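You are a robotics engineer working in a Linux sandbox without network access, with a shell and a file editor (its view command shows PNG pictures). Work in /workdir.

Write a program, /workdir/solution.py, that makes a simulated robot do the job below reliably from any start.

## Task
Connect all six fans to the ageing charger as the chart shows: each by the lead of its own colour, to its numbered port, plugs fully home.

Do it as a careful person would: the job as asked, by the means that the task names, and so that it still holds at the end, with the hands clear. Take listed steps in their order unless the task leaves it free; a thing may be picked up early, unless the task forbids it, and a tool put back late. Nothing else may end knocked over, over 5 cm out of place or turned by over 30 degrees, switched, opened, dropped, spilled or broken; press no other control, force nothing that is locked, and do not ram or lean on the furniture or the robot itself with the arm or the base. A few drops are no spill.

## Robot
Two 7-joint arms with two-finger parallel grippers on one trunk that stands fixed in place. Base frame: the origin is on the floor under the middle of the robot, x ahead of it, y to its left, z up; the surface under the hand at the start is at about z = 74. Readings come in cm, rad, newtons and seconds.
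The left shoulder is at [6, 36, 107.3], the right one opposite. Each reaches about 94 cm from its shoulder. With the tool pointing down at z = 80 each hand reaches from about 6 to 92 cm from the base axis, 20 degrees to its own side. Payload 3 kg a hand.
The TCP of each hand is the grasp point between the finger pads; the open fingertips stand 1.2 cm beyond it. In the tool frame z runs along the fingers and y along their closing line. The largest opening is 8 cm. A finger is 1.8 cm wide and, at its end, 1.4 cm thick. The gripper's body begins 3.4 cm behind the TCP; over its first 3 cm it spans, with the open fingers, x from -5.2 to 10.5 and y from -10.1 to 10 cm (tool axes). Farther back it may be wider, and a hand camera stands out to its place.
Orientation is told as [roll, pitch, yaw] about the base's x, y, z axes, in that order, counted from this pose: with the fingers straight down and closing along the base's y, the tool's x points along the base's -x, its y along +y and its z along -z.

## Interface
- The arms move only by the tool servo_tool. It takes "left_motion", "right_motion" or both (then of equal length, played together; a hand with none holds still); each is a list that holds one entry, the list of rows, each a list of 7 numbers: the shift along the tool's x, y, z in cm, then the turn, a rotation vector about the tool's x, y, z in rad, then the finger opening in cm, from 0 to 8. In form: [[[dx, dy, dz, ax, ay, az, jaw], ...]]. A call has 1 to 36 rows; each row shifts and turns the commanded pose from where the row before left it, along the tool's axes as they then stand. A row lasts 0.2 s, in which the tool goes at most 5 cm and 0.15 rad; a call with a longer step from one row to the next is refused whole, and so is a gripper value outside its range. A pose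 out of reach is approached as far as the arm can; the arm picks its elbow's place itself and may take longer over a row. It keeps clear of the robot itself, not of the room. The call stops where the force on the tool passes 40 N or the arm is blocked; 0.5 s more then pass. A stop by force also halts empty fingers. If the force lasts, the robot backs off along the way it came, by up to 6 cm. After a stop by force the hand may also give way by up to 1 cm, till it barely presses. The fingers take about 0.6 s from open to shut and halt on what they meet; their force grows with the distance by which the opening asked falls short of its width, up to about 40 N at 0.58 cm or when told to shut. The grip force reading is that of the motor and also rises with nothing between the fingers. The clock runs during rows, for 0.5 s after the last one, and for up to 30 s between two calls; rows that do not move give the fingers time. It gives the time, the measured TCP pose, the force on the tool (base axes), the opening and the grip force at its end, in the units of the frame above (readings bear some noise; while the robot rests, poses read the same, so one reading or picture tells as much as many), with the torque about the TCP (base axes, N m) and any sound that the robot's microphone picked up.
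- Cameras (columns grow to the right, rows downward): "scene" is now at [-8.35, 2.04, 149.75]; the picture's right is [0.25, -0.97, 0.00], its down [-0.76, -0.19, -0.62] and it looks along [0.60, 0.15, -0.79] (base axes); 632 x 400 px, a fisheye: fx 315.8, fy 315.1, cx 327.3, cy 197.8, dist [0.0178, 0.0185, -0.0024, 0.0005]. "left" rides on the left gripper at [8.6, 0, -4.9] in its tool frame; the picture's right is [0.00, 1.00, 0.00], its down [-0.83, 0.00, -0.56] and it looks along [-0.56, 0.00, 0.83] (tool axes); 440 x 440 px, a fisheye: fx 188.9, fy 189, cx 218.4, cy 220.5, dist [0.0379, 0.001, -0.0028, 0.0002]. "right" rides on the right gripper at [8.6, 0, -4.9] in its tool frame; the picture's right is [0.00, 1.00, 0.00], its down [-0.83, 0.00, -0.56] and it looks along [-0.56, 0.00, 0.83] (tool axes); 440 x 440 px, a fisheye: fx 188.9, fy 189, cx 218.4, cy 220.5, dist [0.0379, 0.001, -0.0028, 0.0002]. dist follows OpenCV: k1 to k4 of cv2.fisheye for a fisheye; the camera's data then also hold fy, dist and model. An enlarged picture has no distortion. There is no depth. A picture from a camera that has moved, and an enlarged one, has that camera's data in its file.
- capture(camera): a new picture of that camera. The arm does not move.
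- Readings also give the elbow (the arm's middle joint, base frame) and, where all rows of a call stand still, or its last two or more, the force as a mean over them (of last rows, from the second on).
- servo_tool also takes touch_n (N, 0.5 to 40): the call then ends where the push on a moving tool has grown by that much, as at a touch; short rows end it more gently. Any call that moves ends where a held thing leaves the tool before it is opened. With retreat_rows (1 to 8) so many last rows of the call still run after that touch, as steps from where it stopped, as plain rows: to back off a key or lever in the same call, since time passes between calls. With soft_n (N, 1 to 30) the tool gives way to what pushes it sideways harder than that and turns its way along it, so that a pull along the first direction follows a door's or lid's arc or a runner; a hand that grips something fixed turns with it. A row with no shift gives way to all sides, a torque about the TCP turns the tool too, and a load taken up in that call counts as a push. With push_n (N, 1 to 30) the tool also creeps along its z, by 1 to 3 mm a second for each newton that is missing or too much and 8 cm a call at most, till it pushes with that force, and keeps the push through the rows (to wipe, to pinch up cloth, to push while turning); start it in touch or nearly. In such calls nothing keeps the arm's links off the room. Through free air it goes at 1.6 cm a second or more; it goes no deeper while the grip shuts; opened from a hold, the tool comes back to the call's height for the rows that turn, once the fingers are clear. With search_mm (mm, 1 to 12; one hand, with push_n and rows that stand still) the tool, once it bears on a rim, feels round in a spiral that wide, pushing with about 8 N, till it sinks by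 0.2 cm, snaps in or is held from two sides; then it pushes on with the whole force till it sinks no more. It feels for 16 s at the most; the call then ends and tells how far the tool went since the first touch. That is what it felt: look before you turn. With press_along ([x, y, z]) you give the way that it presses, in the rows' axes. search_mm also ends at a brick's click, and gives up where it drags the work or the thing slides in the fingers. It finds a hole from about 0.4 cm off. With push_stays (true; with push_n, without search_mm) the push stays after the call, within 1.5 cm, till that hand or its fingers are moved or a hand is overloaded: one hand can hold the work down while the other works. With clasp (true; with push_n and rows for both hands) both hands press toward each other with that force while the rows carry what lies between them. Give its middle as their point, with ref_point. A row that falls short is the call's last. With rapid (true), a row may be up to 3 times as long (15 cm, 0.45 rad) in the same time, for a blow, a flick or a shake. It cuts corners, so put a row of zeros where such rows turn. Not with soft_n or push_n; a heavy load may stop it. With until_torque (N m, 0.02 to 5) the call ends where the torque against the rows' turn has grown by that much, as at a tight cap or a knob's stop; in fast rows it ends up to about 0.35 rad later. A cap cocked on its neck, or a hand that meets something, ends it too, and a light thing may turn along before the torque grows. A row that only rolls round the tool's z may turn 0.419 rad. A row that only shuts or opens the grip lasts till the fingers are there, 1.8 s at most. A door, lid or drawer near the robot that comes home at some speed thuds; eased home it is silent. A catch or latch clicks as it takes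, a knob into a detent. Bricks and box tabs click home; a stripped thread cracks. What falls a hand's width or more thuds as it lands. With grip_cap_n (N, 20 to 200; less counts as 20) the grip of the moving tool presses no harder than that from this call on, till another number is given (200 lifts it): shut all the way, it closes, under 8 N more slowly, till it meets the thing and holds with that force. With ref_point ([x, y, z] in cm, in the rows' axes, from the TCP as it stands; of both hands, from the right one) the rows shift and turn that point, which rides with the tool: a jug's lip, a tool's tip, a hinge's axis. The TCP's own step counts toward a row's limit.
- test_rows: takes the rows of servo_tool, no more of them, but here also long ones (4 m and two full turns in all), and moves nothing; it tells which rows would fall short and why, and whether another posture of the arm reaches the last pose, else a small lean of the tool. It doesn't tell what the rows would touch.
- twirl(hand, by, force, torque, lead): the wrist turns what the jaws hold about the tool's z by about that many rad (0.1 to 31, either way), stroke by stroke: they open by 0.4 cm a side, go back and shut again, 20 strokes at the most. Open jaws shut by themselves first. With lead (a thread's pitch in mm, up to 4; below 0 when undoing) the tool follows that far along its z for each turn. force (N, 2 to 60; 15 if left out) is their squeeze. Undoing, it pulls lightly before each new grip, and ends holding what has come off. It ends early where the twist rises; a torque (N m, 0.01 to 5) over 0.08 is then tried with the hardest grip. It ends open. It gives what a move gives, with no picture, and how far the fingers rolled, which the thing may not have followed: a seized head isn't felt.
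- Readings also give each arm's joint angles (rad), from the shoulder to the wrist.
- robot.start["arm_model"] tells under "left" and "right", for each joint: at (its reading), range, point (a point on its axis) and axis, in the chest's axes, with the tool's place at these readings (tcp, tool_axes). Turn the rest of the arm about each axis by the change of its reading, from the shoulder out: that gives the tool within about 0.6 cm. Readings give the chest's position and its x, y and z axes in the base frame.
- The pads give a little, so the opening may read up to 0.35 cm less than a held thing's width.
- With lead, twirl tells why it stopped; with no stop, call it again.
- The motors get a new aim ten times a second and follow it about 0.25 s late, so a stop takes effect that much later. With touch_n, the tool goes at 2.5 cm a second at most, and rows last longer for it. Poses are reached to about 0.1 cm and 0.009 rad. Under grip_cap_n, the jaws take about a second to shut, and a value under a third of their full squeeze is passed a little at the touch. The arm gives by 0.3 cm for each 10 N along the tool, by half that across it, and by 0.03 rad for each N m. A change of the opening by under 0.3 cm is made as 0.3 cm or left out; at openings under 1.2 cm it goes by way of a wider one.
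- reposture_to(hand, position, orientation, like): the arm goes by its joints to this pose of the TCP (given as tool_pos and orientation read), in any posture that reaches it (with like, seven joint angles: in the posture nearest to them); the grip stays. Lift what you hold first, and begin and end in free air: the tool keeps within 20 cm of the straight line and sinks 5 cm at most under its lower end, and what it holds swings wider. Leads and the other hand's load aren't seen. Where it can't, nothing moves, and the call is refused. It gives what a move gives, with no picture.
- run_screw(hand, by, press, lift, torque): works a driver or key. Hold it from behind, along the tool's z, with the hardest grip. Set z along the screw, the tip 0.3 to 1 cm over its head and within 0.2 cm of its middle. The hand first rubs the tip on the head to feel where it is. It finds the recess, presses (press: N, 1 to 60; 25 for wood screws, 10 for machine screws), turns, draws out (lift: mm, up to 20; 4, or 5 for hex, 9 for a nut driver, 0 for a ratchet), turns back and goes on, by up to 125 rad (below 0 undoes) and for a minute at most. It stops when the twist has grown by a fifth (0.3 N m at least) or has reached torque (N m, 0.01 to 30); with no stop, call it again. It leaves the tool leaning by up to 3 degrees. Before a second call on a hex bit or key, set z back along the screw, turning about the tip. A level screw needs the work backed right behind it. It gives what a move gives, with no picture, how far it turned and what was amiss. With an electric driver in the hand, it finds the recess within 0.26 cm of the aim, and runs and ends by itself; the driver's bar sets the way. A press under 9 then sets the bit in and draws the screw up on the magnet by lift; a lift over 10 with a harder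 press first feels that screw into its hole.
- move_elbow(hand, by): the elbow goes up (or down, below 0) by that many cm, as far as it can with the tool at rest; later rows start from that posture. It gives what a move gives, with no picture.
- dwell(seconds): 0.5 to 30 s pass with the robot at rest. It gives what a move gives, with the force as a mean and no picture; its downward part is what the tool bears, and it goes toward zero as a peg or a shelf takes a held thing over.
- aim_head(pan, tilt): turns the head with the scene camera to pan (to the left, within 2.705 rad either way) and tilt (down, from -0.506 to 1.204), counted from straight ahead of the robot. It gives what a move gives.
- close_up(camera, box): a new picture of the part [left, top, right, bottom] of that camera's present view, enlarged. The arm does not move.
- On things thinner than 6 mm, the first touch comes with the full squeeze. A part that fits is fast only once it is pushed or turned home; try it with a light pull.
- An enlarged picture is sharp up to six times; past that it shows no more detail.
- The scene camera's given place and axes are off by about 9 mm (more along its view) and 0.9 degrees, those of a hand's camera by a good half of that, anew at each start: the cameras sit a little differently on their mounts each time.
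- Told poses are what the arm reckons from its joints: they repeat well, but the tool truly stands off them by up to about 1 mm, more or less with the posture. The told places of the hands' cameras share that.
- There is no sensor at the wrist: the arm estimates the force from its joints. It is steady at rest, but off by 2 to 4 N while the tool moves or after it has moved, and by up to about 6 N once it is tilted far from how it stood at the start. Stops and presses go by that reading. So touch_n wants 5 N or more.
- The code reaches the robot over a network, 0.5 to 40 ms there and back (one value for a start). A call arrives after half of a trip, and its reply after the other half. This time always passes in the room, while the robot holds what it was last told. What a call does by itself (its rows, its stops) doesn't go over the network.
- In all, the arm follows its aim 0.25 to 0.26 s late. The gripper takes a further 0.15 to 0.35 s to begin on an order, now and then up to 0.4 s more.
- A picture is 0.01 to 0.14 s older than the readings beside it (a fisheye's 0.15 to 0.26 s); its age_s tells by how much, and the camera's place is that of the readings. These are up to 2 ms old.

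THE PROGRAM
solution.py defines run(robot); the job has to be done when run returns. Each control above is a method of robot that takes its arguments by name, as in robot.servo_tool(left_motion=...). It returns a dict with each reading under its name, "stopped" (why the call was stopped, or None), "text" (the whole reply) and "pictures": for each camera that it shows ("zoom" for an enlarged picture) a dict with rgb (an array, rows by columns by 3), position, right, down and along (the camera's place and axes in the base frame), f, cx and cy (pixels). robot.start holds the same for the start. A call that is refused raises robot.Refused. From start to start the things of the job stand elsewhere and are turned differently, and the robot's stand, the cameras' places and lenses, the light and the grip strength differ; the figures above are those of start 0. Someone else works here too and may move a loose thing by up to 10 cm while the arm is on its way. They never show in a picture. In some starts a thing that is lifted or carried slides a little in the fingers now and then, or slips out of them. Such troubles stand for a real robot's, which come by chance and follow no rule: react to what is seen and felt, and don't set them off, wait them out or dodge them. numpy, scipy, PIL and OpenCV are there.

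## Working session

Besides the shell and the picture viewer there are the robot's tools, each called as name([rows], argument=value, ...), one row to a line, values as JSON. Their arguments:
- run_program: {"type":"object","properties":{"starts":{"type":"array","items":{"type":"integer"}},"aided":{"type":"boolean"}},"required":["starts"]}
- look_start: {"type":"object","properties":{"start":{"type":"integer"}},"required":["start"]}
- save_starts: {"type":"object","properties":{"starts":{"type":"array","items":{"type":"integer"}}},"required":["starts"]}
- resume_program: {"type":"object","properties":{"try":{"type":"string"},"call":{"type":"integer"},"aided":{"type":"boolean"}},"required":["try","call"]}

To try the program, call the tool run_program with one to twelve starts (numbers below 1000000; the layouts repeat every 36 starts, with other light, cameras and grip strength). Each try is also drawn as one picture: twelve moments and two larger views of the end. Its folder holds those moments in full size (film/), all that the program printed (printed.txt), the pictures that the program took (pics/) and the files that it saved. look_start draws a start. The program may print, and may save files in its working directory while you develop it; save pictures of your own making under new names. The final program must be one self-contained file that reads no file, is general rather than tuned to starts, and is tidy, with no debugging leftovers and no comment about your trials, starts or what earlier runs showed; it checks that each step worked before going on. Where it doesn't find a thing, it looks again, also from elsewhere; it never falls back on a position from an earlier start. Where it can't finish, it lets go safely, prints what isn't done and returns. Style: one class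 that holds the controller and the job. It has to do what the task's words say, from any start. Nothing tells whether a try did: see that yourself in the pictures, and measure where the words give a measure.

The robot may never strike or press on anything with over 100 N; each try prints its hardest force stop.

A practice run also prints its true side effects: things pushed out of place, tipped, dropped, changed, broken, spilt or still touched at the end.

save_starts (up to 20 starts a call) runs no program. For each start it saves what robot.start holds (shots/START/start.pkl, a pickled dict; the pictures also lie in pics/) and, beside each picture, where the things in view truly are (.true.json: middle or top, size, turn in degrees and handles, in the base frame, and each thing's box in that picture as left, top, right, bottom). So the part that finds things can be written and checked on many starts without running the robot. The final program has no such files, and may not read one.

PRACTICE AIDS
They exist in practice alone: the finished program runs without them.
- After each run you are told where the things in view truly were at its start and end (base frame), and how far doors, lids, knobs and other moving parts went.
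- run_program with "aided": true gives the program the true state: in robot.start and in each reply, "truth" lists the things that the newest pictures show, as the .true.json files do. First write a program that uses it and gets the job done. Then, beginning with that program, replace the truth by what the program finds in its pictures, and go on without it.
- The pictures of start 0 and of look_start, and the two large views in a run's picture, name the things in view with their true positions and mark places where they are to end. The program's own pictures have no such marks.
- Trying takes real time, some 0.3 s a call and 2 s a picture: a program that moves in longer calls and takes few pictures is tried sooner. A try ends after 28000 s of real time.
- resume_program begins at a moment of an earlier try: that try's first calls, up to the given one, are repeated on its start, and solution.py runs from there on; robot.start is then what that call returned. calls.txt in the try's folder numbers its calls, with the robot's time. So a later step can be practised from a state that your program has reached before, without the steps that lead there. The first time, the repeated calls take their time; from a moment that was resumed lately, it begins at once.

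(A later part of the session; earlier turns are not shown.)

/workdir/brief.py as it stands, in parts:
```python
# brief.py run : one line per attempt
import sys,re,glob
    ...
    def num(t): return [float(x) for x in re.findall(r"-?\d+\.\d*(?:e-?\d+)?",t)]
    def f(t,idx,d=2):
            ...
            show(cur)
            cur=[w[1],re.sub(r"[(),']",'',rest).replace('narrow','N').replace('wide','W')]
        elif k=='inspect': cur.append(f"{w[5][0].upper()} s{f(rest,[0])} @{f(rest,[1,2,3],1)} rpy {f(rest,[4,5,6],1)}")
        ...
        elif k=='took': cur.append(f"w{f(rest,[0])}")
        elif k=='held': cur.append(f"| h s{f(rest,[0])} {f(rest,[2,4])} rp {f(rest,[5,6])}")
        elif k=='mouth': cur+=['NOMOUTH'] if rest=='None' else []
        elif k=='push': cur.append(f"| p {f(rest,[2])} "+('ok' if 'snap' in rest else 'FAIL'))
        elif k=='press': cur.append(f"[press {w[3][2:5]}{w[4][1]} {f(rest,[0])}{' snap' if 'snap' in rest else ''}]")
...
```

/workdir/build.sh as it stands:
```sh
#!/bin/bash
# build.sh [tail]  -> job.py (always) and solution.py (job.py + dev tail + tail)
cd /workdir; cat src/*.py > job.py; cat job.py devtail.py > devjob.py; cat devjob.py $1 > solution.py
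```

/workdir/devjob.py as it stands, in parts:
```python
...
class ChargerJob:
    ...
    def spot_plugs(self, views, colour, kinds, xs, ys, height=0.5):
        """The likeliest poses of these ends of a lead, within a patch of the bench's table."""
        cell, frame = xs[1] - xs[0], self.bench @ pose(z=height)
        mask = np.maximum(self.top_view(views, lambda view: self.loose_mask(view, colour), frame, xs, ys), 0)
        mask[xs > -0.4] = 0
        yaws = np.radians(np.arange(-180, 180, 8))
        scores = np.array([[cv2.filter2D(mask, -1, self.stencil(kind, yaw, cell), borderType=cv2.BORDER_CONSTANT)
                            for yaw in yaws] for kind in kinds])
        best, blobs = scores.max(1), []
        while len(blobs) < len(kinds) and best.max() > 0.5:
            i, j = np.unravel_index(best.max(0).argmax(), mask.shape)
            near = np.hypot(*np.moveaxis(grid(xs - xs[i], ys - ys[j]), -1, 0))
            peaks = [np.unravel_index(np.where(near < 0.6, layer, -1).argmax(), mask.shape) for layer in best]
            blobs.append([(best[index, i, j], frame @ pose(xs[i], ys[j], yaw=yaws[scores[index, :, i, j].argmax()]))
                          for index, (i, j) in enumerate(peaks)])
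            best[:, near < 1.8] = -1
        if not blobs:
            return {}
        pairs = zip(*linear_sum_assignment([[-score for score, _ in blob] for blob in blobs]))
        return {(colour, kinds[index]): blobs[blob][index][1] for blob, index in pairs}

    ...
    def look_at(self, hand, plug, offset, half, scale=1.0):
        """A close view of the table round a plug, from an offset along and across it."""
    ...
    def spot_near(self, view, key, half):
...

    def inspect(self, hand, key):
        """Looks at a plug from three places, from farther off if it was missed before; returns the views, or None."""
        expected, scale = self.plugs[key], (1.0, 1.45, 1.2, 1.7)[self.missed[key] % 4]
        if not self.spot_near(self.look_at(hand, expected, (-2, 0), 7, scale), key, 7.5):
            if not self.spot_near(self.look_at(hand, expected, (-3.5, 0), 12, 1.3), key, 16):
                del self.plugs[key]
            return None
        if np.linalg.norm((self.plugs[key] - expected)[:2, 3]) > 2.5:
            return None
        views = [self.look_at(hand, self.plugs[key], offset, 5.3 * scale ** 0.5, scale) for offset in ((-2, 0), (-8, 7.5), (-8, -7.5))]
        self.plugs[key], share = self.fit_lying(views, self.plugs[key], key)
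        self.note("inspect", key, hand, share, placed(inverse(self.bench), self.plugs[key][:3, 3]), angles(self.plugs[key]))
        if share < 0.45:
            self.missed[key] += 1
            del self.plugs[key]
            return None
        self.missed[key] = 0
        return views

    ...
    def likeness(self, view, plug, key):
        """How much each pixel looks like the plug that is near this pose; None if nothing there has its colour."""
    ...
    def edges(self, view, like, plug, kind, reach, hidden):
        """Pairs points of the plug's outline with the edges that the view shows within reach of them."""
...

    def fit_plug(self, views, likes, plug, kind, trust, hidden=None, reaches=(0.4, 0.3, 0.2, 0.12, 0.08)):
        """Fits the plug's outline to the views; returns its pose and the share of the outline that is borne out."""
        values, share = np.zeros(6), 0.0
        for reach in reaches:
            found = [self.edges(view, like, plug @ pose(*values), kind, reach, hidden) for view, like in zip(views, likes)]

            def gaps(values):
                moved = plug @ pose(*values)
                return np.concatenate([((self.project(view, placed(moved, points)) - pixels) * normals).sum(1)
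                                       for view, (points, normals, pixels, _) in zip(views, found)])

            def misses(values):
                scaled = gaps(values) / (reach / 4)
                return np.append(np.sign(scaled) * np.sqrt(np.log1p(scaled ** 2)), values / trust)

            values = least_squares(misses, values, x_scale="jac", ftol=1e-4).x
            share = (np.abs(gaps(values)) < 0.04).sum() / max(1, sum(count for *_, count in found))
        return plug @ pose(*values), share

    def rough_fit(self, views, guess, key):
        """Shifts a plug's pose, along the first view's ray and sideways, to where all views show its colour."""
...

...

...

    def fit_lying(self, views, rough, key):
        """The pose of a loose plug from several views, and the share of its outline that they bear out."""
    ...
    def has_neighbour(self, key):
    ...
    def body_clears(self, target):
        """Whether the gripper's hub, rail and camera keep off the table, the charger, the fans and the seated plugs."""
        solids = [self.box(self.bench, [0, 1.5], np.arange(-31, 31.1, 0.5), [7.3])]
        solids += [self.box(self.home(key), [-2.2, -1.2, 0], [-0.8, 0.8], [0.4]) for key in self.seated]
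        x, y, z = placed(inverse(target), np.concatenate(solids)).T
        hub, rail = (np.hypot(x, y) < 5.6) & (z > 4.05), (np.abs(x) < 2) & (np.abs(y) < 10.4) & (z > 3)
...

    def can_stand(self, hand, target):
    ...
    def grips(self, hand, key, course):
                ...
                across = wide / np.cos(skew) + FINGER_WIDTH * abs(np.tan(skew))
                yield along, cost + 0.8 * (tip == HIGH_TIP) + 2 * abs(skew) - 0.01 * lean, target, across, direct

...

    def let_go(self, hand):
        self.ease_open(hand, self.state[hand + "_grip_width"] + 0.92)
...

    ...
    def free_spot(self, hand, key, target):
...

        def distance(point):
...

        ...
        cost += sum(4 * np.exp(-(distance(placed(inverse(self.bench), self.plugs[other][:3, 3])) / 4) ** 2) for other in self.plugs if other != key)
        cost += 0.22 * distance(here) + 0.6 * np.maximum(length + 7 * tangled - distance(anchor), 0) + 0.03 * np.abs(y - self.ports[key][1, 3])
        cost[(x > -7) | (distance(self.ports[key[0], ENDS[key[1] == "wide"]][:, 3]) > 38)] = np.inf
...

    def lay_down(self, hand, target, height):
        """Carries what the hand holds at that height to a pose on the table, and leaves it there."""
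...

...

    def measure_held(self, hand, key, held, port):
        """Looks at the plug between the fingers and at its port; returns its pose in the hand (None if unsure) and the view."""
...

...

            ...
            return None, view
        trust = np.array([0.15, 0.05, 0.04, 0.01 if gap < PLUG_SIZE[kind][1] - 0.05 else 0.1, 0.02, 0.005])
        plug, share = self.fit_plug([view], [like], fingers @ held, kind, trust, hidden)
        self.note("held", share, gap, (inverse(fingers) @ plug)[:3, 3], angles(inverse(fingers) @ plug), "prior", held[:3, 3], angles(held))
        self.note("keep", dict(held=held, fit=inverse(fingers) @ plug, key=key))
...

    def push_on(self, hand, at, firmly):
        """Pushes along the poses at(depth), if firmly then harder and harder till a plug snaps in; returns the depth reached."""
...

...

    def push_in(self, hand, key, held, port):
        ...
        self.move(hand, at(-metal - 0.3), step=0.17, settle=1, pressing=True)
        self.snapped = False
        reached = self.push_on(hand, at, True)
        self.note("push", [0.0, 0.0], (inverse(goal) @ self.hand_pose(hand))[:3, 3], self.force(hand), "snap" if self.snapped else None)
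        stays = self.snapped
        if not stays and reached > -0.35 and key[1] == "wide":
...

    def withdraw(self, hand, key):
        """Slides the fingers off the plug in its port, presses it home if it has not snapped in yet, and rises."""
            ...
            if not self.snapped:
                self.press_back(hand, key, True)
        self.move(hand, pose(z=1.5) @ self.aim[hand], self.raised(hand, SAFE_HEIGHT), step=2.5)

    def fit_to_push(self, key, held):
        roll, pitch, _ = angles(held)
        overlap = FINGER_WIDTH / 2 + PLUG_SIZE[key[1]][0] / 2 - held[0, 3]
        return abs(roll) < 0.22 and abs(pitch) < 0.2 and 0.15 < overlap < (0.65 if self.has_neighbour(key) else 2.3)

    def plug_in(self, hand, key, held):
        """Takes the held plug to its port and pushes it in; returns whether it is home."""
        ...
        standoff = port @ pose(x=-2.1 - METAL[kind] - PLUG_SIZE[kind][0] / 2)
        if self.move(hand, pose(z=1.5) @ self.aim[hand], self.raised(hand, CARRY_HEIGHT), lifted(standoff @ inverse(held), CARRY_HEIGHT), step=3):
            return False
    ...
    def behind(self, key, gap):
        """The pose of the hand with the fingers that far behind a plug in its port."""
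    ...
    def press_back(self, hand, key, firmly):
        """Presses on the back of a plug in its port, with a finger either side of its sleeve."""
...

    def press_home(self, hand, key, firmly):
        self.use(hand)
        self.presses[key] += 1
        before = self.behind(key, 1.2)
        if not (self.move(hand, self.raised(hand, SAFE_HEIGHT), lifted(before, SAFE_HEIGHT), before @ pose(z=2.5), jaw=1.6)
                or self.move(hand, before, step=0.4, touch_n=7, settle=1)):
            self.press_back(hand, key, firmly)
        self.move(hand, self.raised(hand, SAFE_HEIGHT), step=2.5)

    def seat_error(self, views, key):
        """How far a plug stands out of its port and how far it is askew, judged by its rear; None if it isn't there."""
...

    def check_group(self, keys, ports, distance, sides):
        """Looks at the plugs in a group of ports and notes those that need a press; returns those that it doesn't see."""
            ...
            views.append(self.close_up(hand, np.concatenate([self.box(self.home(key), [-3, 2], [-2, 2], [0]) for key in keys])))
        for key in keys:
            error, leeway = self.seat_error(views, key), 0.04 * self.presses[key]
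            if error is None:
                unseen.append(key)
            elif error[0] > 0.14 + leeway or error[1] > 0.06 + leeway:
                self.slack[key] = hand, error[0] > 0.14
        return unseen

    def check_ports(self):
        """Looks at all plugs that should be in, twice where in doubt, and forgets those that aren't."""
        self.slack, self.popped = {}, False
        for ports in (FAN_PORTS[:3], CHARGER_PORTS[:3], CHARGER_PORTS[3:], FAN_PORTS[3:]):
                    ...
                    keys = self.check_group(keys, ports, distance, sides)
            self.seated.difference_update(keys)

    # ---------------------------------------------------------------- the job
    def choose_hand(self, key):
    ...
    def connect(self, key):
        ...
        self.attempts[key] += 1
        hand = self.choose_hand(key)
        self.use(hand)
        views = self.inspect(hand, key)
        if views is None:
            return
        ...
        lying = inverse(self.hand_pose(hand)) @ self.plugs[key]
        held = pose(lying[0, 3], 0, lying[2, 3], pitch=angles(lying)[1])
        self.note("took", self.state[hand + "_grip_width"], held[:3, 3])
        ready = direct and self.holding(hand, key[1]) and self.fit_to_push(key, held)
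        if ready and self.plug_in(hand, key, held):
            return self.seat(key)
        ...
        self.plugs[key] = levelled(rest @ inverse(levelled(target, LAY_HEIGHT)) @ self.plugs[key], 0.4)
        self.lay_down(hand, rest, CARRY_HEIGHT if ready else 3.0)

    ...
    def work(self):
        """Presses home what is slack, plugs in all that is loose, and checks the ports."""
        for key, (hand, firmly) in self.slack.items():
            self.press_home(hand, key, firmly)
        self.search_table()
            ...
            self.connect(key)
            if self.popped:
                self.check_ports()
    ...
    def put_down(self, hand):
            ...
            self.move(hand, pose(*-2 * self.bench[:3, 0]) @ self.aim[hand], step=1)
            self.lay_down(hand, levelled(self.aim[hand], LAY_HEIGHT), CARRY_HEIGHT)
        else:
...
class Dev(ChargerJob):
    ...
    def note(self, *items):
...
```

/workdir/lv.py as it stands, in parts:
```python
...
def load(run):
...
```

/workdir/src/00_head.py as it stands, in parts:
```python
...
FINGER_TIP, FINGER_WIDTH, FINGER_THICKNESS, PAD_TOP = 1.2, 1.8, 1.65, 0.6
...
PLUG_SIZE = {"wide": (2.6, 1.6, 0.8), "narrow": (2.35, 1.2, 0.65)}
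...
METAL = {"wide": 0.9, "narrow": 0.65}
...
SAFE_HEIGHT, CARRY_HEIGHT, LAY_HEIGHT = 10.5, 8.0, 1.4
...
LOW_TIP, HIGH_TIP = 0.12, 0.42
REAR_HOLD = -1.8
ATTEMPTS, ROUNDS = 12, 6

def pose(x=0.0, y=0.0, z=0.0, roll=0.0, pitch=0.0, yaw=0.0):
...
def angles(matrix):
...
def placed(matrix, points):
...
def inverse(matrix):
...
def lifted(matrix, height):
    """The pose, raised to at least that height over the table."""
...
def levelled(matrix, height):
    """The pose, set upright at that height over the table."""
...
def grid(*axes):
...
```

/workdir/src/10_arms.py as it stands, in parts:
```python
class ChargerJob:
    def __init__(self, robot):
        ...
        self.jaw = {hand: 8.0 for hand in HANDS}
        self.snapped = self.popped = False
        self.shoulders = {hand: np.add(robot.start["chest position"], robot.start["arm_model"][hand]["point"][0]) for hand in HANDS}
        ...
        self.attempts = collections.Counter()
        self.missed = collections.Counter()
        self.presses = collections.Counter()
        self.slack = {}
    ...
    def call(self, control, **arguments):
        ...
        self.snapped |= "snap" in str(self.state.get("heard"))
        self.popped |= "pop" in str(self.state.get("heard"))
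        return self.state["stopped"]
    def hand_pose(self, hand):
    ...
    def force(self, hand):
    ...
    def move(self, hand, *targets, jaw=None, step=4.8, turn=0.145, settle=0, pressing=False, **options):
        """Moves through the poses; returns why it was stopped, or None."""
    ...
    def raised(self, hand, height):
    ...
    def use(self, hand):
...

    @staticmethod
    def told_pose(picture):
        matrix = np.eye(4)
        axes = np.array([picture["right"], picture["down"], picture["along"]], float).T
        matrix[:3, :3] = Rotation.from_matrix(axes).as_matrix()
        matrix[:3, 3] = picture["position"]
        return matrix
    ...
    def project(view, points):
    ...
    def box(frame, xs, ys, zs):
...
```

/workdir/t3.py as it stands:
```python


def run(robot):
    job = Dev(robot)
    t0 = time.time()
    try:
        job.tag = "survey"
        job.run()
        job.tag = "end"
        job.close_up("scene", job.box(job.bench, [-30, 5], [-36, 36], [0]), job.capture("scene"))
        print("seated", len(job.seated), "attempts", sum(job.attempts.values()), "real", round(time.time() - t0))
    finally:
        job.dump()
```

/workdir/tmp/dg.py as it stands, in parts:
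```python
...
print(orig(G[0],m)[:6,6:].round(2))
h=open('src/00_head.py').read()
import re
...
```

View /workdir/tmp/m.png

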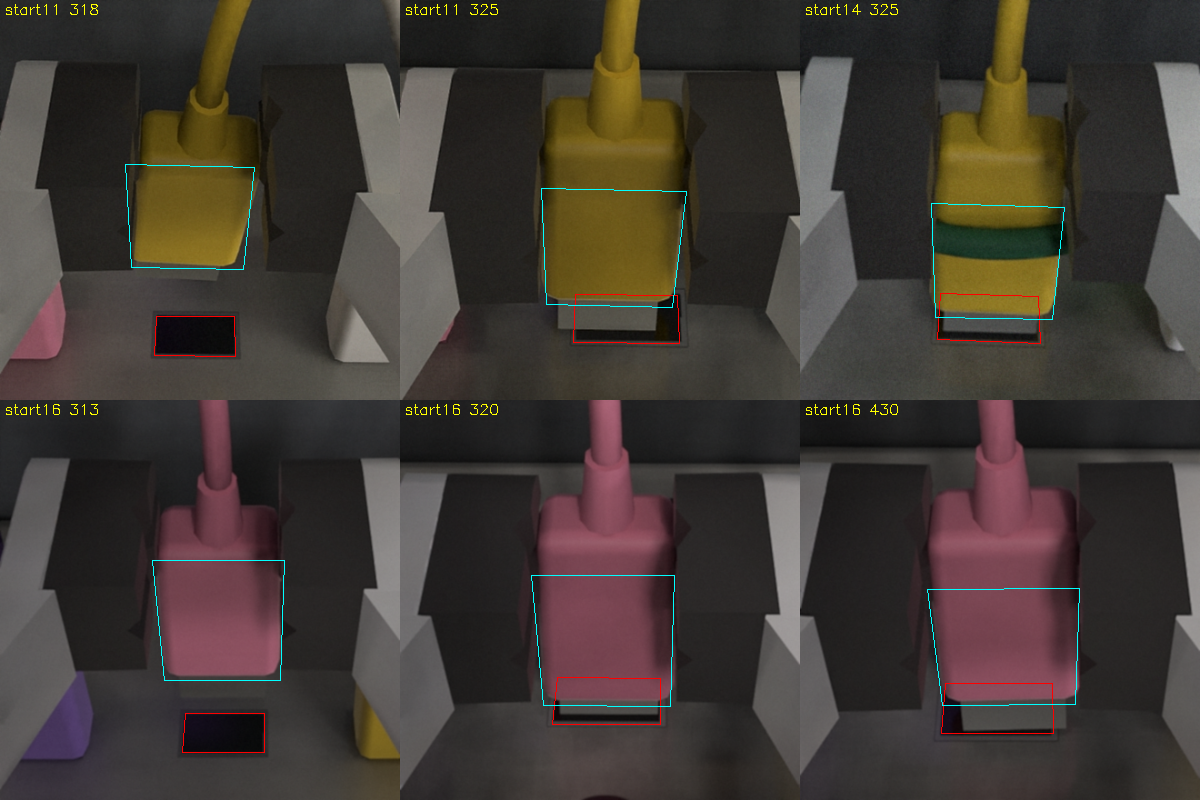

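```bash
cd /workdir && ./build.sh t3.py; grep "inspect" runs/027_start17/notes.txt | grep -E "yellow', 'wide|purple', 'narrow" | cut -c1-50 | head -12; PYTHONPATH=$PYTHONPATH:. python3 tmp/g2.py 027_start17 $(grep "inspect" runs/027_start17/notes.txt | grep -E "yellow', 'wide" | awk '{print substr($2,2)}' | sed -n '2p;6p' | paste -sd,),$(grep "inspect" runs/027_start17/notes.txt | grep -E "purple', 'narrow" | awk '{print substr($2,2)}' | sed -n '1p') 2>&1 | tail; cp tmp/m.png tmp/m1.png;  PYTHONPATH=$PYTHONPATH:. python3 tmp/g2.py 027_start10 123,143,290 | tail
```

```text
311 #218 inspect ('purple', 'narrow') right 0.991 
337 #237 inspect ('purple', 'narrow') right 0.941 
366 #258 inspect ('purple', 'narrow') right 1.0 [-
391 #278 inspect ('purple', 'narrow') right 1.0 [-
429 #302 inspect ('yellow', 'wide') left 0.885 [-7
454 #323 inspect ('yellow', 'wide') left 0.914 [-7
491 #349 inspect ('yellow', 'wide') left 0.914 [-7
526 #375 inspect ('yellow', 'wide') left 0.932 [-5
561 #402 inspect ('yellow', 'wide') left 1.0 [-6.7
696 #503 inspect ('purple', 'narrow') right 1.0 [ 
725 #524 inspect ('yellow', 'wide') left 1.0 [-6.5
750 #543 inspect ('yellow', 'wide') left 1.0 [-6.6
grip (np.float64(2.72), -1.8, np.float64(0.12), np.float64(3.07), False, array([-0.046, -0.014, -0.3  ]))
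323 ('yellow', 'wide') time 0.35 0.11
  heights near [3.38 3.54 3.86 4.02 4.18]
grip (np.float64(2.86), -1.2, np.float64(0.43), np.float64(2.4), False, array([-0.005,  0.   ,  0.   ]))
524 ('yellow', 'wide') time 0.23 0.12
  heights near [4.208 4.26  4.3   4.34  4.34 ]
grip (np.float64(3.34), -4.0, np.float64(0.05), np.float64(1.4), False, array([-0.054, -0.069,  0.06 ]))
218 ('purple', 'narrow') time 0.31 0.17
  heights near [0.02  0.5   0.597 0.597 2.58 ]Traceback (most recent call last):
  File "/workdir/tmp/g2.py", line 11, in <module>
    i=[k for k,v in enumerate(j.log) if v['call']==c][0]
      ~~~~~~~~~~~~~~~~~~~~~~~~~~~~~~~~~~~~~~~~~~~~~~~^^^
IndexError: list index out of range
```

View /workdir/tmp/m1.png

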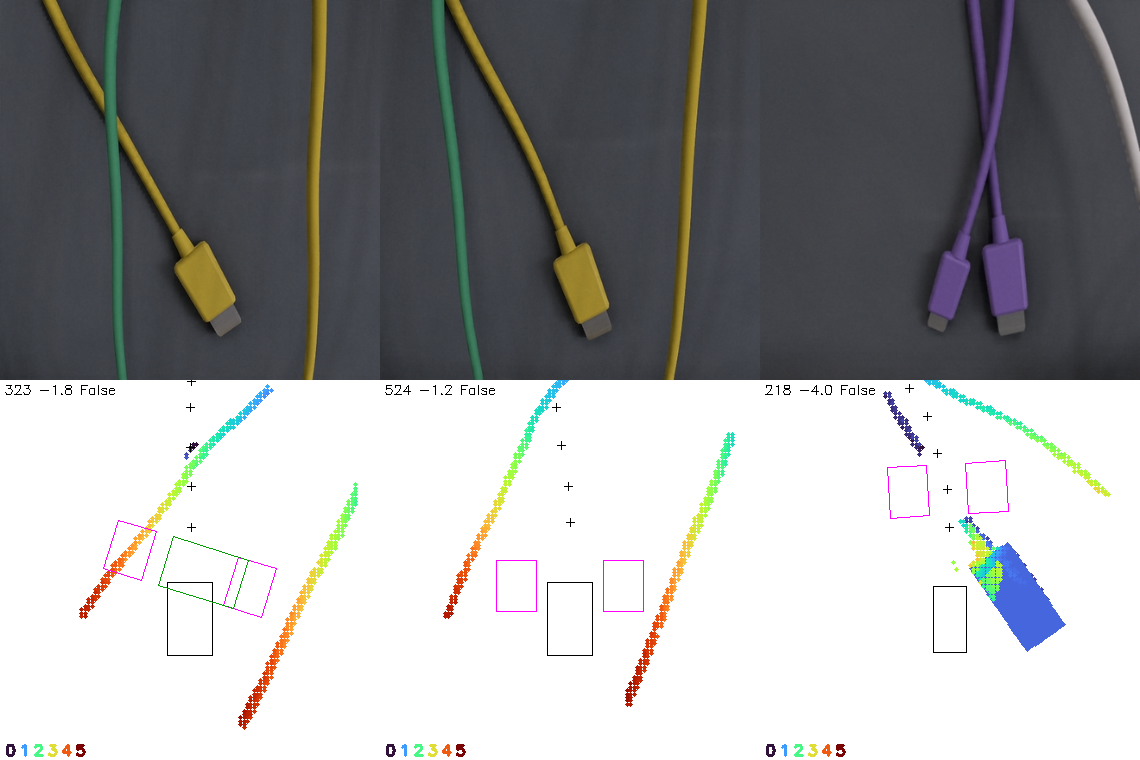

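View /workdir/tmp/m.png

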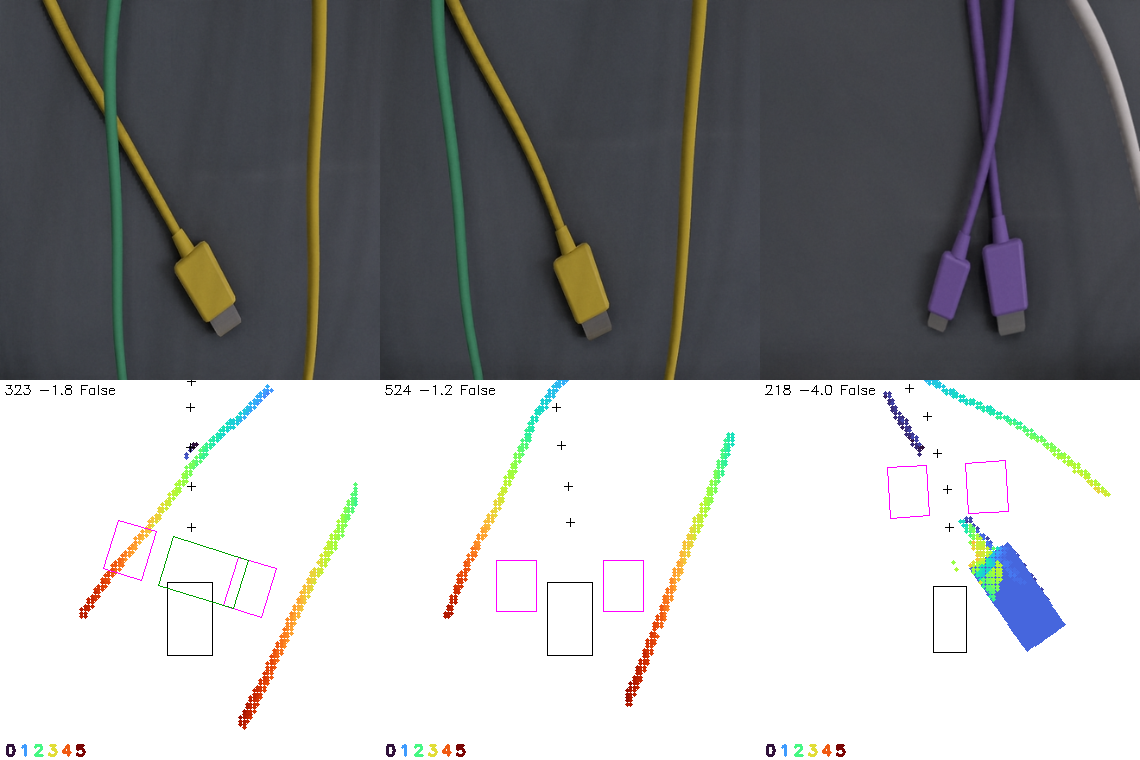

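```bash
cd /workdir && calls(){ grep "inspect" runs/$1/notes.txt | grep -E "$2" | awk '{print substr($2,2)}' | sed -n "$3" | paste -sd,; }; PYTHONPATH=$PYTHONPATH:. python3 tmp/g2.py 027_start10 $(calls 027_start10 "blue', 'narrow" '1p;2p;3p') | tail
```

```text
grip (np.float64(2.12), -1.8, np.float64(0.12), np.float64(2.01), False, array([0.021, 0.   , 0.   ]))
124 ('blue', 'narrow') time 0.5 0.12
grip (np.float64(2.13), 0.9, np.float64(0.13), np.float64(2.02), False, array([ 0.037,  0.   , -0.   ]))
143 ('blue', 'narrow') time 0.47 0.14
  heights near [0.596 0.596 0.596 0.596 0.596]
grip (np.float64(2.13), 0.9, np.float64(0.13), np.float64(2.0), False, array([0., 0., 0.]))
271 ('blue', 'narrow') time 0.32 0.17
  heights near [0.596 0.596 0.596 0.596 0.596]
```

View /workdir/tmp/m.png

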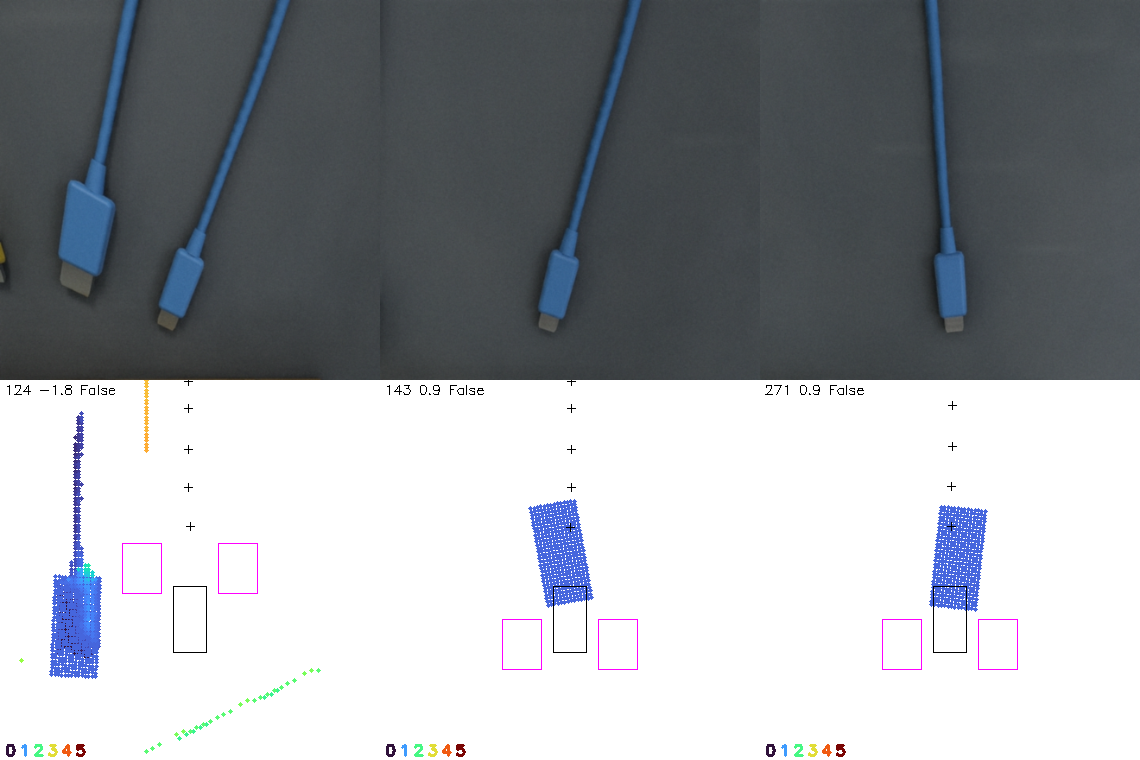

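```bash
cd /workdir && rm -rf tmp/src_v4 && cp -r src tmp/src_v4 && python3 - <<'E'
def edit(path, *pairs):
    s=open(path).read()
    for a,b in pairs:
        assert s.count(a)==1, (path, a[:70], s.count(a))
        s=s.replace(a,b)
    open(path,'w').write(s)
def between(path,a,b,new):
    s=open(path).read(); i=s.index(a); j=s.index(b,i) if b else len(s)
    open(path,'w').write(s[:i]+new+s[j:])

edit('src/00_head.py',("ATTEMPTS, ROUNDS = 12, 6","ATTEMPTS, ROUNDS = 16, 12"))
edit('src/10_arms.py',
 ("self.snapped = self.popped = False","self.snapped = self.in_doubt = False"),
 ('self.popped |= "pop"','self.in_doubt |= "pop"'),
 ("        self.missed = collections.Counter()\n","        self.missed = collections.defaultdict(list)\n        self.awkward = collections.defaultdict(list)\n"))

# ---- finding
between('src/30_find.py',"        best, blobs = scores.max(1), []","        if not blobs:",'''        spots = placed(frame, grid(xs, ys, [0.0])[:, :, 0])

        def near(point, radius):
            return np.linalg.norm((spots - point)[..., :2], axis=2) < radius

        best, blobs = scores.max(1) - 0.5, []
        for point in itertools.chain(*(self.missed[colour, kind] for kind in kinds)):
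            best[:, near(point, 3.5)] *= 0.3
        while len(blobs) < len(kinds) and best.max() > 0:
            middle = spots[np.unravel_index(best.max(0).argmax(), mask.shape)]
            peaks = [np.unravel_index(np.where(near(middle, 0.6), layer, -2).argmax(), mask.shape) for layer in best]
            blobs.append([(best[index, i, j], frame @ pose(xs[i], ys[j], yaw=yaws[scores[index, :, i, j].argmax()]))
                          for index, (i, j) in enumerate(peaks)])
            _, plug = max(blobs[-1], key=lambda blob: blob[0])
            best[:, near(middle, 1.8) | near(placed(plug, [-2.4, 0, 0]), 1.1)] = -1
''')
between('src/30_find.py',"    def inspect(",None,'''    def home_in(self, key, scale):
        """Follows a plug with the camera till it is where it was expected; returns whether it is."""
        for _ in range(3):
            hand, expected = self.choose_hand(key), self.plugs[key]
            self.use(hand)
            if self.spot_near(self.look_at(hand, expected, (-2, 0), 7, scale), key, 7.5):
                if np.linalg.norm((self.plugs[key] - expected)[:2, 3]) < 2.5:
                    return True
            elif not self.spot_near(self.look_at(hand, expected, (-3.5, 0), 12, 1.3), key, 16):
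                break
        return False

    def inspect(self, key):
        """Looks at a plug from three places, from farther off if it was missed before; returns the views, or None."""
        scale = (1.0, 1.45, 1.2, 1.7)[len(self.missed[key]) % 4]
        if self.home_in(key, scale):
            views = [self.look_at(self.active, self.plugs[key], offset, 5.3 * scale ** 0.5, scale) for offset in ((-2, 0), (-8, 7.5), (-8, -7.5))]
            self.plugs[key], share = self.fit_lying(views, self.plugs[key], key)
            self.note("inspect", key, self.active, share, placed(inverse(self.bench), self.plugs[key][:3, 3]), angles(self.plugs[key]))
            if share > 0.45:
                self.missed[key].clear()
                return views
        self.missed[key].append(self.plugs.pop(key)[:3, 3])
        return None
''')

# ---- fitting about a pivot
between('src/40_fit.py',"    def fit_plug(","    def rough_fit",'''    def fit_plug(self, views, likes, plug, kind, trust, hidden=None, pivot=0.0):
        """Fits the plug's outline to the views; returns its pose and the share of the outline that is borne out."""
        def moved(values):
            return plug @ pose(x=pivot) @ pose(*values) @ pose(x=-pivot)

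        def gaps(values):
            return np.concatenate([((self.project(view, placed(moved(values), points)) - pixels) * normals).sum(1)
                                   for view, (points, normals, pixels, _) in zip(views, found)])

        def misses(values):
            scaled = gaps(values) / (reach / 4)
            return np.append(np.sign(scaled) * np.sqrt(np.log1p(scaled ** 2)), values / trust)

        values = np.zeros(6)
        for reach in (0.4, 0.3, 0.2, 0.12, 0.08):
            found = [self.edges(view, like, moved(values), kind, reach, hidden) for view, like in zip(views, likes)]
            values = least_squares(misses, values, x_scale="jac", ftol=1e-4).x
        return moved(values), (np.abs(gaps(values)) < 0.04).sum() / max(1, sum(count for *_, count in found))

''')

# ---- grasping and carrying
edit('src/50_grasp.py',
 ("        solids += [self.box(self.home(key), [-2.2, -1.2, 0], [-0.8, 0.8], [0.4]) for key in self.seated]\n",
  "        for key in self.seated:\n"
  "            length, width, height = np.array(PLUG_SIZE[key[1]]) / 2\n"
  "            solids += [self.box(self.home(key), [-length, 0], [-width, width], [height]), self.box(self.home(key), [-length - 0.8], [0], [0.25])]\n"),
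 ("yield along, cost + 0.8 * (tip == HIGH_TIP) + 2 * abs(skew) - 0.01 * lean, target, across, direct",
  "cost += 0.8 * (tip == HIGH_TIP) + (6 if direct and along < -1.5 else 2) * abs(skew) - 0.01 * lean\n"
  "                yield along, cost, target, across, direct"),
 ("    def let_go(self, hand):",'''    def lift_out(self, hand, key, others):
        """Lifts a plug, drawing it back first from under any cable that hangs over its front; returns why it was stopped, or None."""
        tip = placed(inverse(self.aim[hand]) @ self.plugs[key], [PLUG_SIZE[key[1]][0] / 2 + METAL[key[1]], 0, 0])
        x, y, z = placed(inverse(self.aim[hand]), others).T
        over = x[(x > -0.5) & (x < tip[0] + 0.3) & (np.abs(y - tip[1]) < 0.8) & (z > tip[2] + 0.6)]
        start = pose(z=0.7) @ self.aim[hand]
        back = start @ pose(x=-min(tip[0] + 0.6 - over.min(), 4.5)) if len(over) > 3 else start
        back = back if self.can_stand(hand, back) else start
        self.note("unhook", (inverse(start) @ back)[0, 3])
        return self.move(hand, start, back, lifted(back, CARRY_HEIGHT), step=1.5, pressing=True)

    def let_go(self, hand):'''),
 ("        cost += 0.22 * distance(here)","        cost += sum(4 * np.exp(-(distance(point) / 5) ** 2) for point in self.awkward[key])\n        self.awkward[key].append(here)\n        cost += 0.22 * distance(here)"))
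between('src/50_grasp.py',"    def lay_down(",None,'''    def lay_down(self, hand, target):
        """Carries what the hand holds over the hanging cables to a pose on the table, and leaves it there."""
        while not self.body_clears(target):
            target = pose(*-0.5 * self.bench[:3, 0]) @ target
        self.note("lay", placed(inverse(self.bench), target[:3, 3]), angles(target)[2])
        way = self.raised(hand, CARRY_HEIGHT), lifted(target, CARRY_HEIGHT), lifted(target, LAY_HEIGHT + 2.5)
        if not self.move(hand, *way, step=1.5, turn=0.1):
            self.move(hand, target, step=0.3, touch_n=7, settle=1, pressing=True)
        self.let_go(hand)
''')

# ---- plugging in
between('src/60_insert.py',"        trust = np.array([0.15, 0.05, 0.04","        self.note(\"held\"",'''        overlap = self.overlap(kind, held)
        trust = np.array([0.15, 0.05, 0.04, 0.01 if gap < PLUG_SIZE[kind][1] - 0.05 else 0.1, 0.025, np.interp(overlap, [0.5, 1], [0.06, 0.005])])
        plug, share = self.fit_plug([view], [like], fingers @ held, kind, trust, hidden, (overlap - PLUG_SIZE[kind][0]) / 2)
''')
edit('src/60_insert.py',("    def measure_held(",'''    @staticmethod
    def overlap(kind, held):
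        """The length of a plug, from its rear, that the fingers reach along."""
        return FINGER_WIDTH / 2 + PLUG_SIZE[kind][0] / 2 - held[0, 3]

    def measure_held('''))
between('src/60_insert.py',"    def push_on(","    def withdraw(",'''    def push_on(self, hand, goal, first, limit, rim=-np.inf):
        """Pushes toward a pose in short steps, steering against the arm's give, till a plug snaps in or bears on the rim.

        Returns the depth that it reached before the push grew hard enough to slide a plug in the fingers.
        """
        ahead, aim, hardest, gently = self.bench[:3, 0], goal, 0, first
        self.snapped = False
        for depth in np.arange(first, 1.7, 0.25):
            stopped = self.move(hand, pose(*ahead * depth) @ aim, step=0.13, settle=1, pressing=True)
            reached, hardest = (self.hand_pose(hand) - goal)[:3, 3] @ ahead, max(hardest, -self.force(hand) @ ahead)
            self.note("step", depth, (inverse(goal) @ self.hand_pose(hand))[:3, 3], angles(inverse(goal) @ self.hand_pose(hand))[1], self.force(hand), self.snapped)
            if hardest < 20:
                gently = reached
            on_rim = reached < rim and depth - reached > 0.55
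            if stopped or on_rim or hardest > limit or reached > 0.45 or (self.snapped and depth > 0.5):
                break
            aim = pose(*ahead * reached) @ goal @ inverse(self.hand_pose(hand)) @ aim
        self.note("push", [gently, hardest], (inverse(goal) @ self.hand_pose(hand))[:3, 3], self.force(hand), "snap" if self.snapped else None)
        self.move(hand, pose(*ahead * (reached + 0.05)) @ goal, step=0.5, settle=1, pressing=True)
        return gently

    def push_in(self, hand, key, held, port):
        """Pushes the held plug into the port from just before it; returns whether it is in far enough to stay."""
        metal = METAL[key[1]]
        goal = port @ pose(x=-PLUG_SIZE[key[1]][0] / 2) @ inverse(held)

        def at(depth):
            return pose(*port[:3, 0] * depth) @ goal

        self.move(hand, at(-metal - 0.5), step=0.8, settle=2)
        goal = pose(*(at(-metal - 0.5) - self.hand_pose(hand))[:3, 3] * [0, 1, 1]) @ goal
        depth = self.push_on(hand, goal, 0.25 - metal, 29, 0.35 - metal)
        if self.snapped or (key[1] == "wide" and depth > -0.5):
            return True
        self.move(hand, at(-metal - 1.5), step=0.5, settle=1, pressing=True)
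        return False

''')
edit('src/60_insert.py',
 ("                self.press_back(hand, key, True)\n","                self.press_back(hand, key, True)\n                self.in_doubt |= not self.snapped\n"),
 ('''        roll, pitch, _ = angles(held)
        overlap = FINGER_WIDTH / 2 + PLUG_SIZE[key[1]][0] / 2 - held[0, 3]
        return abs(roll) < 0.22 and abs(pitch) < 0.2 and 0.15 < overlap < (0.65 if self.has_neighbour(key) else 2.3)
''','''        return np.abs(angles(held)).max() < 0.23 and 0.15 < self.overlap(key[1], held) < (0.65 if self.has_neighbour(key) else 2.3)
'''),
 ("self.move(hand, pose(z=1.5) @ self.aim[hand], self.raised(hand, CARRY_HEIGHT), lifted(standoff @ inverse(held), CARRY_HEIGHT), step=3)",
  "self.move(hand, lifted(standoff @ inverse(held), CARRY_HEIGHT), step=3)"),
 ('''        self.snapped = False
        self.push_on(hand, lambda depth: self.behind(key, -depth), firmly)
        self.note("press", key, (inverse(self.behind(key, 0)) @ self.hand_pose(hand))[:3, 3], self.force(hand), "snap" if self.snapped else None)
''','''        self.note("pressing", key)
        self.push_on(hand, self.behind(key, 0), -0.25, 27 if firmly else 12)
'''),
 ('''    def press_home(self, hand, key, firmly):
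        self.use(hand)
        self.presses[key] += 1
        before = self.behind(key, 1.2)
''','''    def press_home(self, hand, key, plug):
        """Comes down astride the cable of a plug that was seen at this pose in its port, and presses it home."""
        self.use(hand)
        self.presses[key] += 1
        before = pose(*placed(plug, [-PLUG_SIZE[key[1]][0] / 2 - FINGER_WIDTH / 2 - 1, 0, 0]), yaw=angles(self.bench)[2]) @ pose(z=0.8)
'''),
 ("            self.press_back(hand, key, firmly)\n        self.move(hand, self.raised","            self.press_back(hand, key, self.seat_error(key, plug)[0] > 0.14)\n        self.move(hand, self.raised"))
between('src/60_insert.py',"    def seat_error(","    def check_group(",'''    def seat_error(self, key, plug):
        """How far a plug stands out of its port, how far beside its middle, and how far it is askew."""
        off, nose = inverse(self.home(key)) @ plug, [PLUG_SIZE[key[1]][0] / 2, 0, 0]
        front = placed(off, nose) - nose
        return -front[0], np.abs(front[1:]).max(), np.abs(angles(off)[1:]).max()

    def fit_seated(self, views, key):
        """The pose of a plug in its port, judged by its rear; None if it isn't there."""
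        home = self.home(key)
        likes = [self.likeness(view, home, key) for view in views]
        if any(like is None for like in likes):
            return None
        for out in (0, 0.55):
            plug, share = self.fit_plug(views, likes, home @ pose(x=-out), key[1], np.array([0.3, 0.1, 0.1, 0.05, 0.1, 0.1]),
                                        lambda points: placed(inverse(home), points)[:, 0] > 0.3)
            self.note("seat", key, share, placed(inverse(home) @ plug, [PLUG_SIZE[key[1]][0] / 2, 0, 0]) - [PLUG_SIZE[key[1]][0] / 2, 0, 0], angles(inverse(home) @ plug))
            if share > 0.5 and self.seat_error(key, plug)[1] < 0.5:
                return plug
        return None

''')
between('src/60_insert.py',"        for key in keys:\n            error, leeway","    def check_ports(",'''        for key in keys:
            plug = self.fit_seated(views, key)
            if plug is None:
                unseen.append(key)
                continue
            out, _, askew = self.seat_error(key, plug)
            if max(out - 0.14, askew - 0.08) > 0.04 * self.presses[key]:
                self.slack[key] = hand, plug
        return unseen

''')
edit('src/60_insert.py',
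 ("self.slack, self.popped = {}, False","self.slack, self.in_doubt = {}, False"),
 ('"""Looks at all plugs that should be in, twice where in doubt, and forgets those that aren\'t."""','"""Looks at all plugs that should be in, twice where in doubt; those that aren\'t will be sought below their ports."""'),
 ("            self.seated.difference_update(keys)\n","            for key in keys:\n                self.seated.remove(key)\n                self.plugs[key] = levelled(self.home(key) @ pose(x=-2), 0.4)\n"))

# ---- the job
edit('src/70_job.py',
 ('''        hand = self.choose_hand(key)
        self.use(hand)
        views = self.inspect(hand, key)
''','''        views, hand = self.inspect(key), self.active
'''),
 ('''        held = pose(lying[0, 3], 0, lying[2, 3], pitch=angles(lying)[1])
''','''        yaw = np.interp(self.overlap(key[1], lying), [0.5, 1], [angles(lying)[2], 0])
        held = pose(lying[0, 3], np.sin(yaw), lying[2, 3], pitch=angles(lying)[1], yaw=yaw)
'''),
 ("        if ready and self.plug_in(hand, key, held):","        if not self.lift_out(hand, key, others) and ready and self.plug_in(hand, key, held):"),
 ("        self.lay_down(hand, rest, CARRY_HEIGHT if ready else 3.0)","        self.lay_down(hand, rest)"),
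 ("for key, (hand, firmly) in self.slack.items():\n            self.press_home(hand, key, firmly)","for key, (hand, plug) in self.slack.items():\n            self.press_home(hand, key, plug)"),
 ("if self.popped:","if self.in_doubt:"),
 ("levelled(self.aim[hand], LAY_HEIGHT), CARRY_HEIGHT)","levelled(self.aim[hand], LAY_HEIGHT))"))

edit('brief.py',
 ("        elif k=='push': cur.append(f\"| p {f(rest,[2])} \"+('ok' if 'snap' in rest else 'FAIL'))","        elif k=='push': cur.append((f\"{f(rest,[2])}{' snap' if 'snap' in rest else ''}]\" if cur[-1].startswith('[press') and not cur[-1].endswith(']') else f\"| p {f(rest,[0,2])} {f(rest,[1],0)}N \"+('ok' if 'snap' in rest else 'FAIL')))\n        elif k=='pressing': cur.append(f\"[press {w[3][2:5]}{w[4][1]}\")\n        elif k=='step': pass\n        elif k=='unhook': cur+=[f'unhook{f(rest,[0],1)}'] if abs(num(rest)[0])>0.1 else []"),
 ("rp {f(rest,[5,6])}","rpy {f(rest,[5,6,7])}"),
 ("re.sub(r\"[(),']\",'',rest)","re.sub(r\"[(),'\\d.]\",'',rest).strip()"))
E
./build.sh t3.py; python3 -c "import solution"; grep -n "popped\|reaches=\|self.missed" src/*.py | cut -c1-140
cat > tmp/h1.py <<'E'
# refit held views with the present code
from lv import *
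from devjob import *
import sys
for run in sys.argv[1:]:
  j=load(run); 
  for v in j.log:
    if 'fit' not in v: continue
    key=v['key']; j.bench=v['bench']; hand=v['camera']; j.state={hand+'_grip_width':v['width']}
    j.hand_pose=lambda h:v['hand']; j.close_up=lambda *a:v; got=[]
    j.note=lambda *a: got.append(a)
    j.measure_held(hand,key,v['held'],j.bench@j.ports[key]); a=got[0]; new=got[1][1]['fit']
    tip=[PLUG_SIZE[key[1]][0]/2+METAL[key[1]],0,0]; d=placed(new,tip)-placed(v['fit'],tip)
    if a[1]<0.85 or np.abs(d[1:]).max()>0.05: print(run[4:],v['call'],key[0][:3],key[1][0],v['width'],f"{a[1]:.2f}",a[3].round(2),a[4].round(2),'tip change',d.round(2))
E
PYTHONPATH=$PYTHONPATH:. python3 tmp/h1.py 027_start{10,11,12,14,16,17} 026_start{3,13,6,9} 2>&1 | cut -c1-150
```

```text
src/10_arms.py:21:        self.missed = collections.defaultdict(list)
src/30_find.py:94:        for point in itertools.chain(*(self.missed[colour, kind] for kind in kinds)):
src/30_find.py:157:        scale = (1.0, 1.45, 1.2, 1.7)[len(self.missed[key]) % 4]
src/30_find.py:163:                self.missed[key].clear()
src/30_find.py:165:        self.missed[key].append(self.plugs.pop(key)[:3, 3])
start10 67 whi n 1.08 0.83 [ 1.26 -0.01 -0.95] [ 0.    0.02 -0.01] tip change [ 0.01 -0.02 -0.01]
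start10 322 whi w 1.51 0.96 [ 1.83  0.02 -0.84] [-0.   -0.01  0.02] tip change [-0.03  0.06  0.01]
start10 391 pin w 1.53 1.00 [ 1.85  0.19 -0.89] [ 0.   -0.02  0.17] tip change [-0.12  0.45  0.05]
start10 397 pin w 1.55 0.79 [ 2.32  0.22 -0.8 ] [-0.05 -0.04  0.13] tip change [0.42 0.38 0.19]
start11 65 whi n 1.1 0.84 [ 0.77  0.07 -0.92] [ 0.   -0.03 -0.  ] tip change [-0.01  0.    0.01]
start11 171 blu w 1.5 1.00 [ 1.88  0.09 -1.12] [-0.   -0.01  0.04] tip change [-0.01  0.07  0.01]
start11 318 yel w 1.52 1.00 [ 1.78 -0.08 -0.92] [-0.   -0.01 -0.1 ] tip change [-0.03 -0.18  0.01]
start11 325 yel w 1.52 0.74 [ 1.83  0.02 -0.89] [ 0.02 -0.02  0.03] tip change [-0.02  0.07  0.02]
start11 516 yel w 1.47 1.00 [ 1.75 -0.08 -0.98] [-0.    0.05 -0.08] tip change [-0.05 -0.21  0.03]
start11 522 yel w 1.54 0.94 [ 1.62 -0.21 -0.92] [ 0.    0.   -0.22] tip change [-0.22 -0.56  0.11]
start11 528 yel w 1.54 0.51 [ 1.7  -0.1  -0.95] [ 0.02  0.01 -0.1 ] tip change [-0.08 -0.21  0.14]
start11 554 yel w 1.54 1.00 [ 1.73 -0.16 -0.94] [-0.    0.03 -0.19] tip change [-0.05 -0.5  -0.  ]
start11 560 yel w 1.56 0.94 [ 1.69 -0.2  -0.9 ] [-0.    0.   -0.21] tip change [-0.13 -0.54  0.01]
start11 566 yel w 1.54 0.68 [ 1.73 -0.19 -0.95] [ 0.08  0.02 -0.1 ] tip change [-0.03 -0.26 -0.01]
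start12 391 pin w 1.52 1.00 [ 1.86 -0.08 -0.85] [-0.   -0.01 -0.04] tip change [-0.01 -0.07  0.01]
start12 442 blu w 1.54 0.97 [ 1.84  0.1  -0.9 ] [-0.   -0.02  0.13] tip change [-0.07  0.25  0.03]
start12 449 blu w 1.54 0.74 [ 2.    0.03 -0.83] [-0.02 -0.05  0.01] tip change [-0.33  0.01  0.28]
start12 584 blu w 1.52 1.00 [ 1.69 -0.04 -0.82] [ 0.   -0.05 -0.05] tip change [-0.06 -0.1   0.03]
start12 591 blu w 1.54 0.97 [ 1.65 -0.08 -0.76] [ 0.02 -0.12 -0.08] tip change [-0.08 -0.13  0.06]
start14 179 yel n 1.07 1.00 [ 0.67 -0.04 -0.97] [-0.   -0.05  0.  ] tip change [-0.17 -0.01  0.14]
start14 325 yel w 1.52 0.71 [ 2.19  0.02 -0.72] [ 0.01 -0.09 -0.01] tip change [-0.2  -0.02  0.13]
start16 46 whi n 1.08 0.83 [ 0.76  0.06 -0.98] [-0.   -0.02 -0.  ] tip change [-0.01  0.    0.01]
start16 320 pin w 1.52 0.69 [ 1.7   0.03 -0.86] [ 0.   -0.07 -0.02] tip change [ 0.03 -0.03 -0.02]
start16 423 pin w 1.54 1.00 [ 1.91  0.26 -0.96] [ 0.   -0.    0.18] tip change [-0.13  0.54  0.04]
start16 430 pin w 1.52 0.78 [ 1.96  0.05 -0.98] [-0.01  0.01 -0.  ] tip change [ 0.01 -0.01 -0.  ]
start17 135 blu w 1.49 0.67 [ 1.24  0.09 -1.18] [ 0.   -0.04  0.01] tip change [ 0.04  0.01 -0.04]
start17 181 yel n 1.08 0.84 [ 0.83  0.09 -0.97] [ 0.   -0.01 -0.  ] tip change [ 0.02  0.01 -0.02]
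start17 473 pin w 1.54 1.00 [ 1.85 -0.26 -0.84] [-0.    0.   -0.18] tip change [-0.05 -0.64 -0.  ]
start17 479 pin w 1.57 1.00 [ 1.82 -0.27 -0.73] [ 0.   -0.07 -0.19] tip change [-0.18 -0.66  0.06]
start17 486 pin w 1.51 0.67 [ 1.86 -0.09 -0.8 ] [ 0.04 -0.05 -0.01] tip change [ 0.02 -0.02 -0.01]
start13 329 blu w 1.51 1.00 [ 1.92  0.07 -0.83] [-0.   -0.01  0.04] tip change [-0.03  0.06  0.01]
start6 44 pin n 1.12 0.78 [ 0.88  0.04 -0.91] [ 0. -0. -0.] tip change [ 0.   -0.04 -0.  ]
start6 192 whi w 1.52 0.94 [ 1.81  0.03 -1.01] [-0.    0.05  0.04] tip change [-0.05  0.06  0.03]
```

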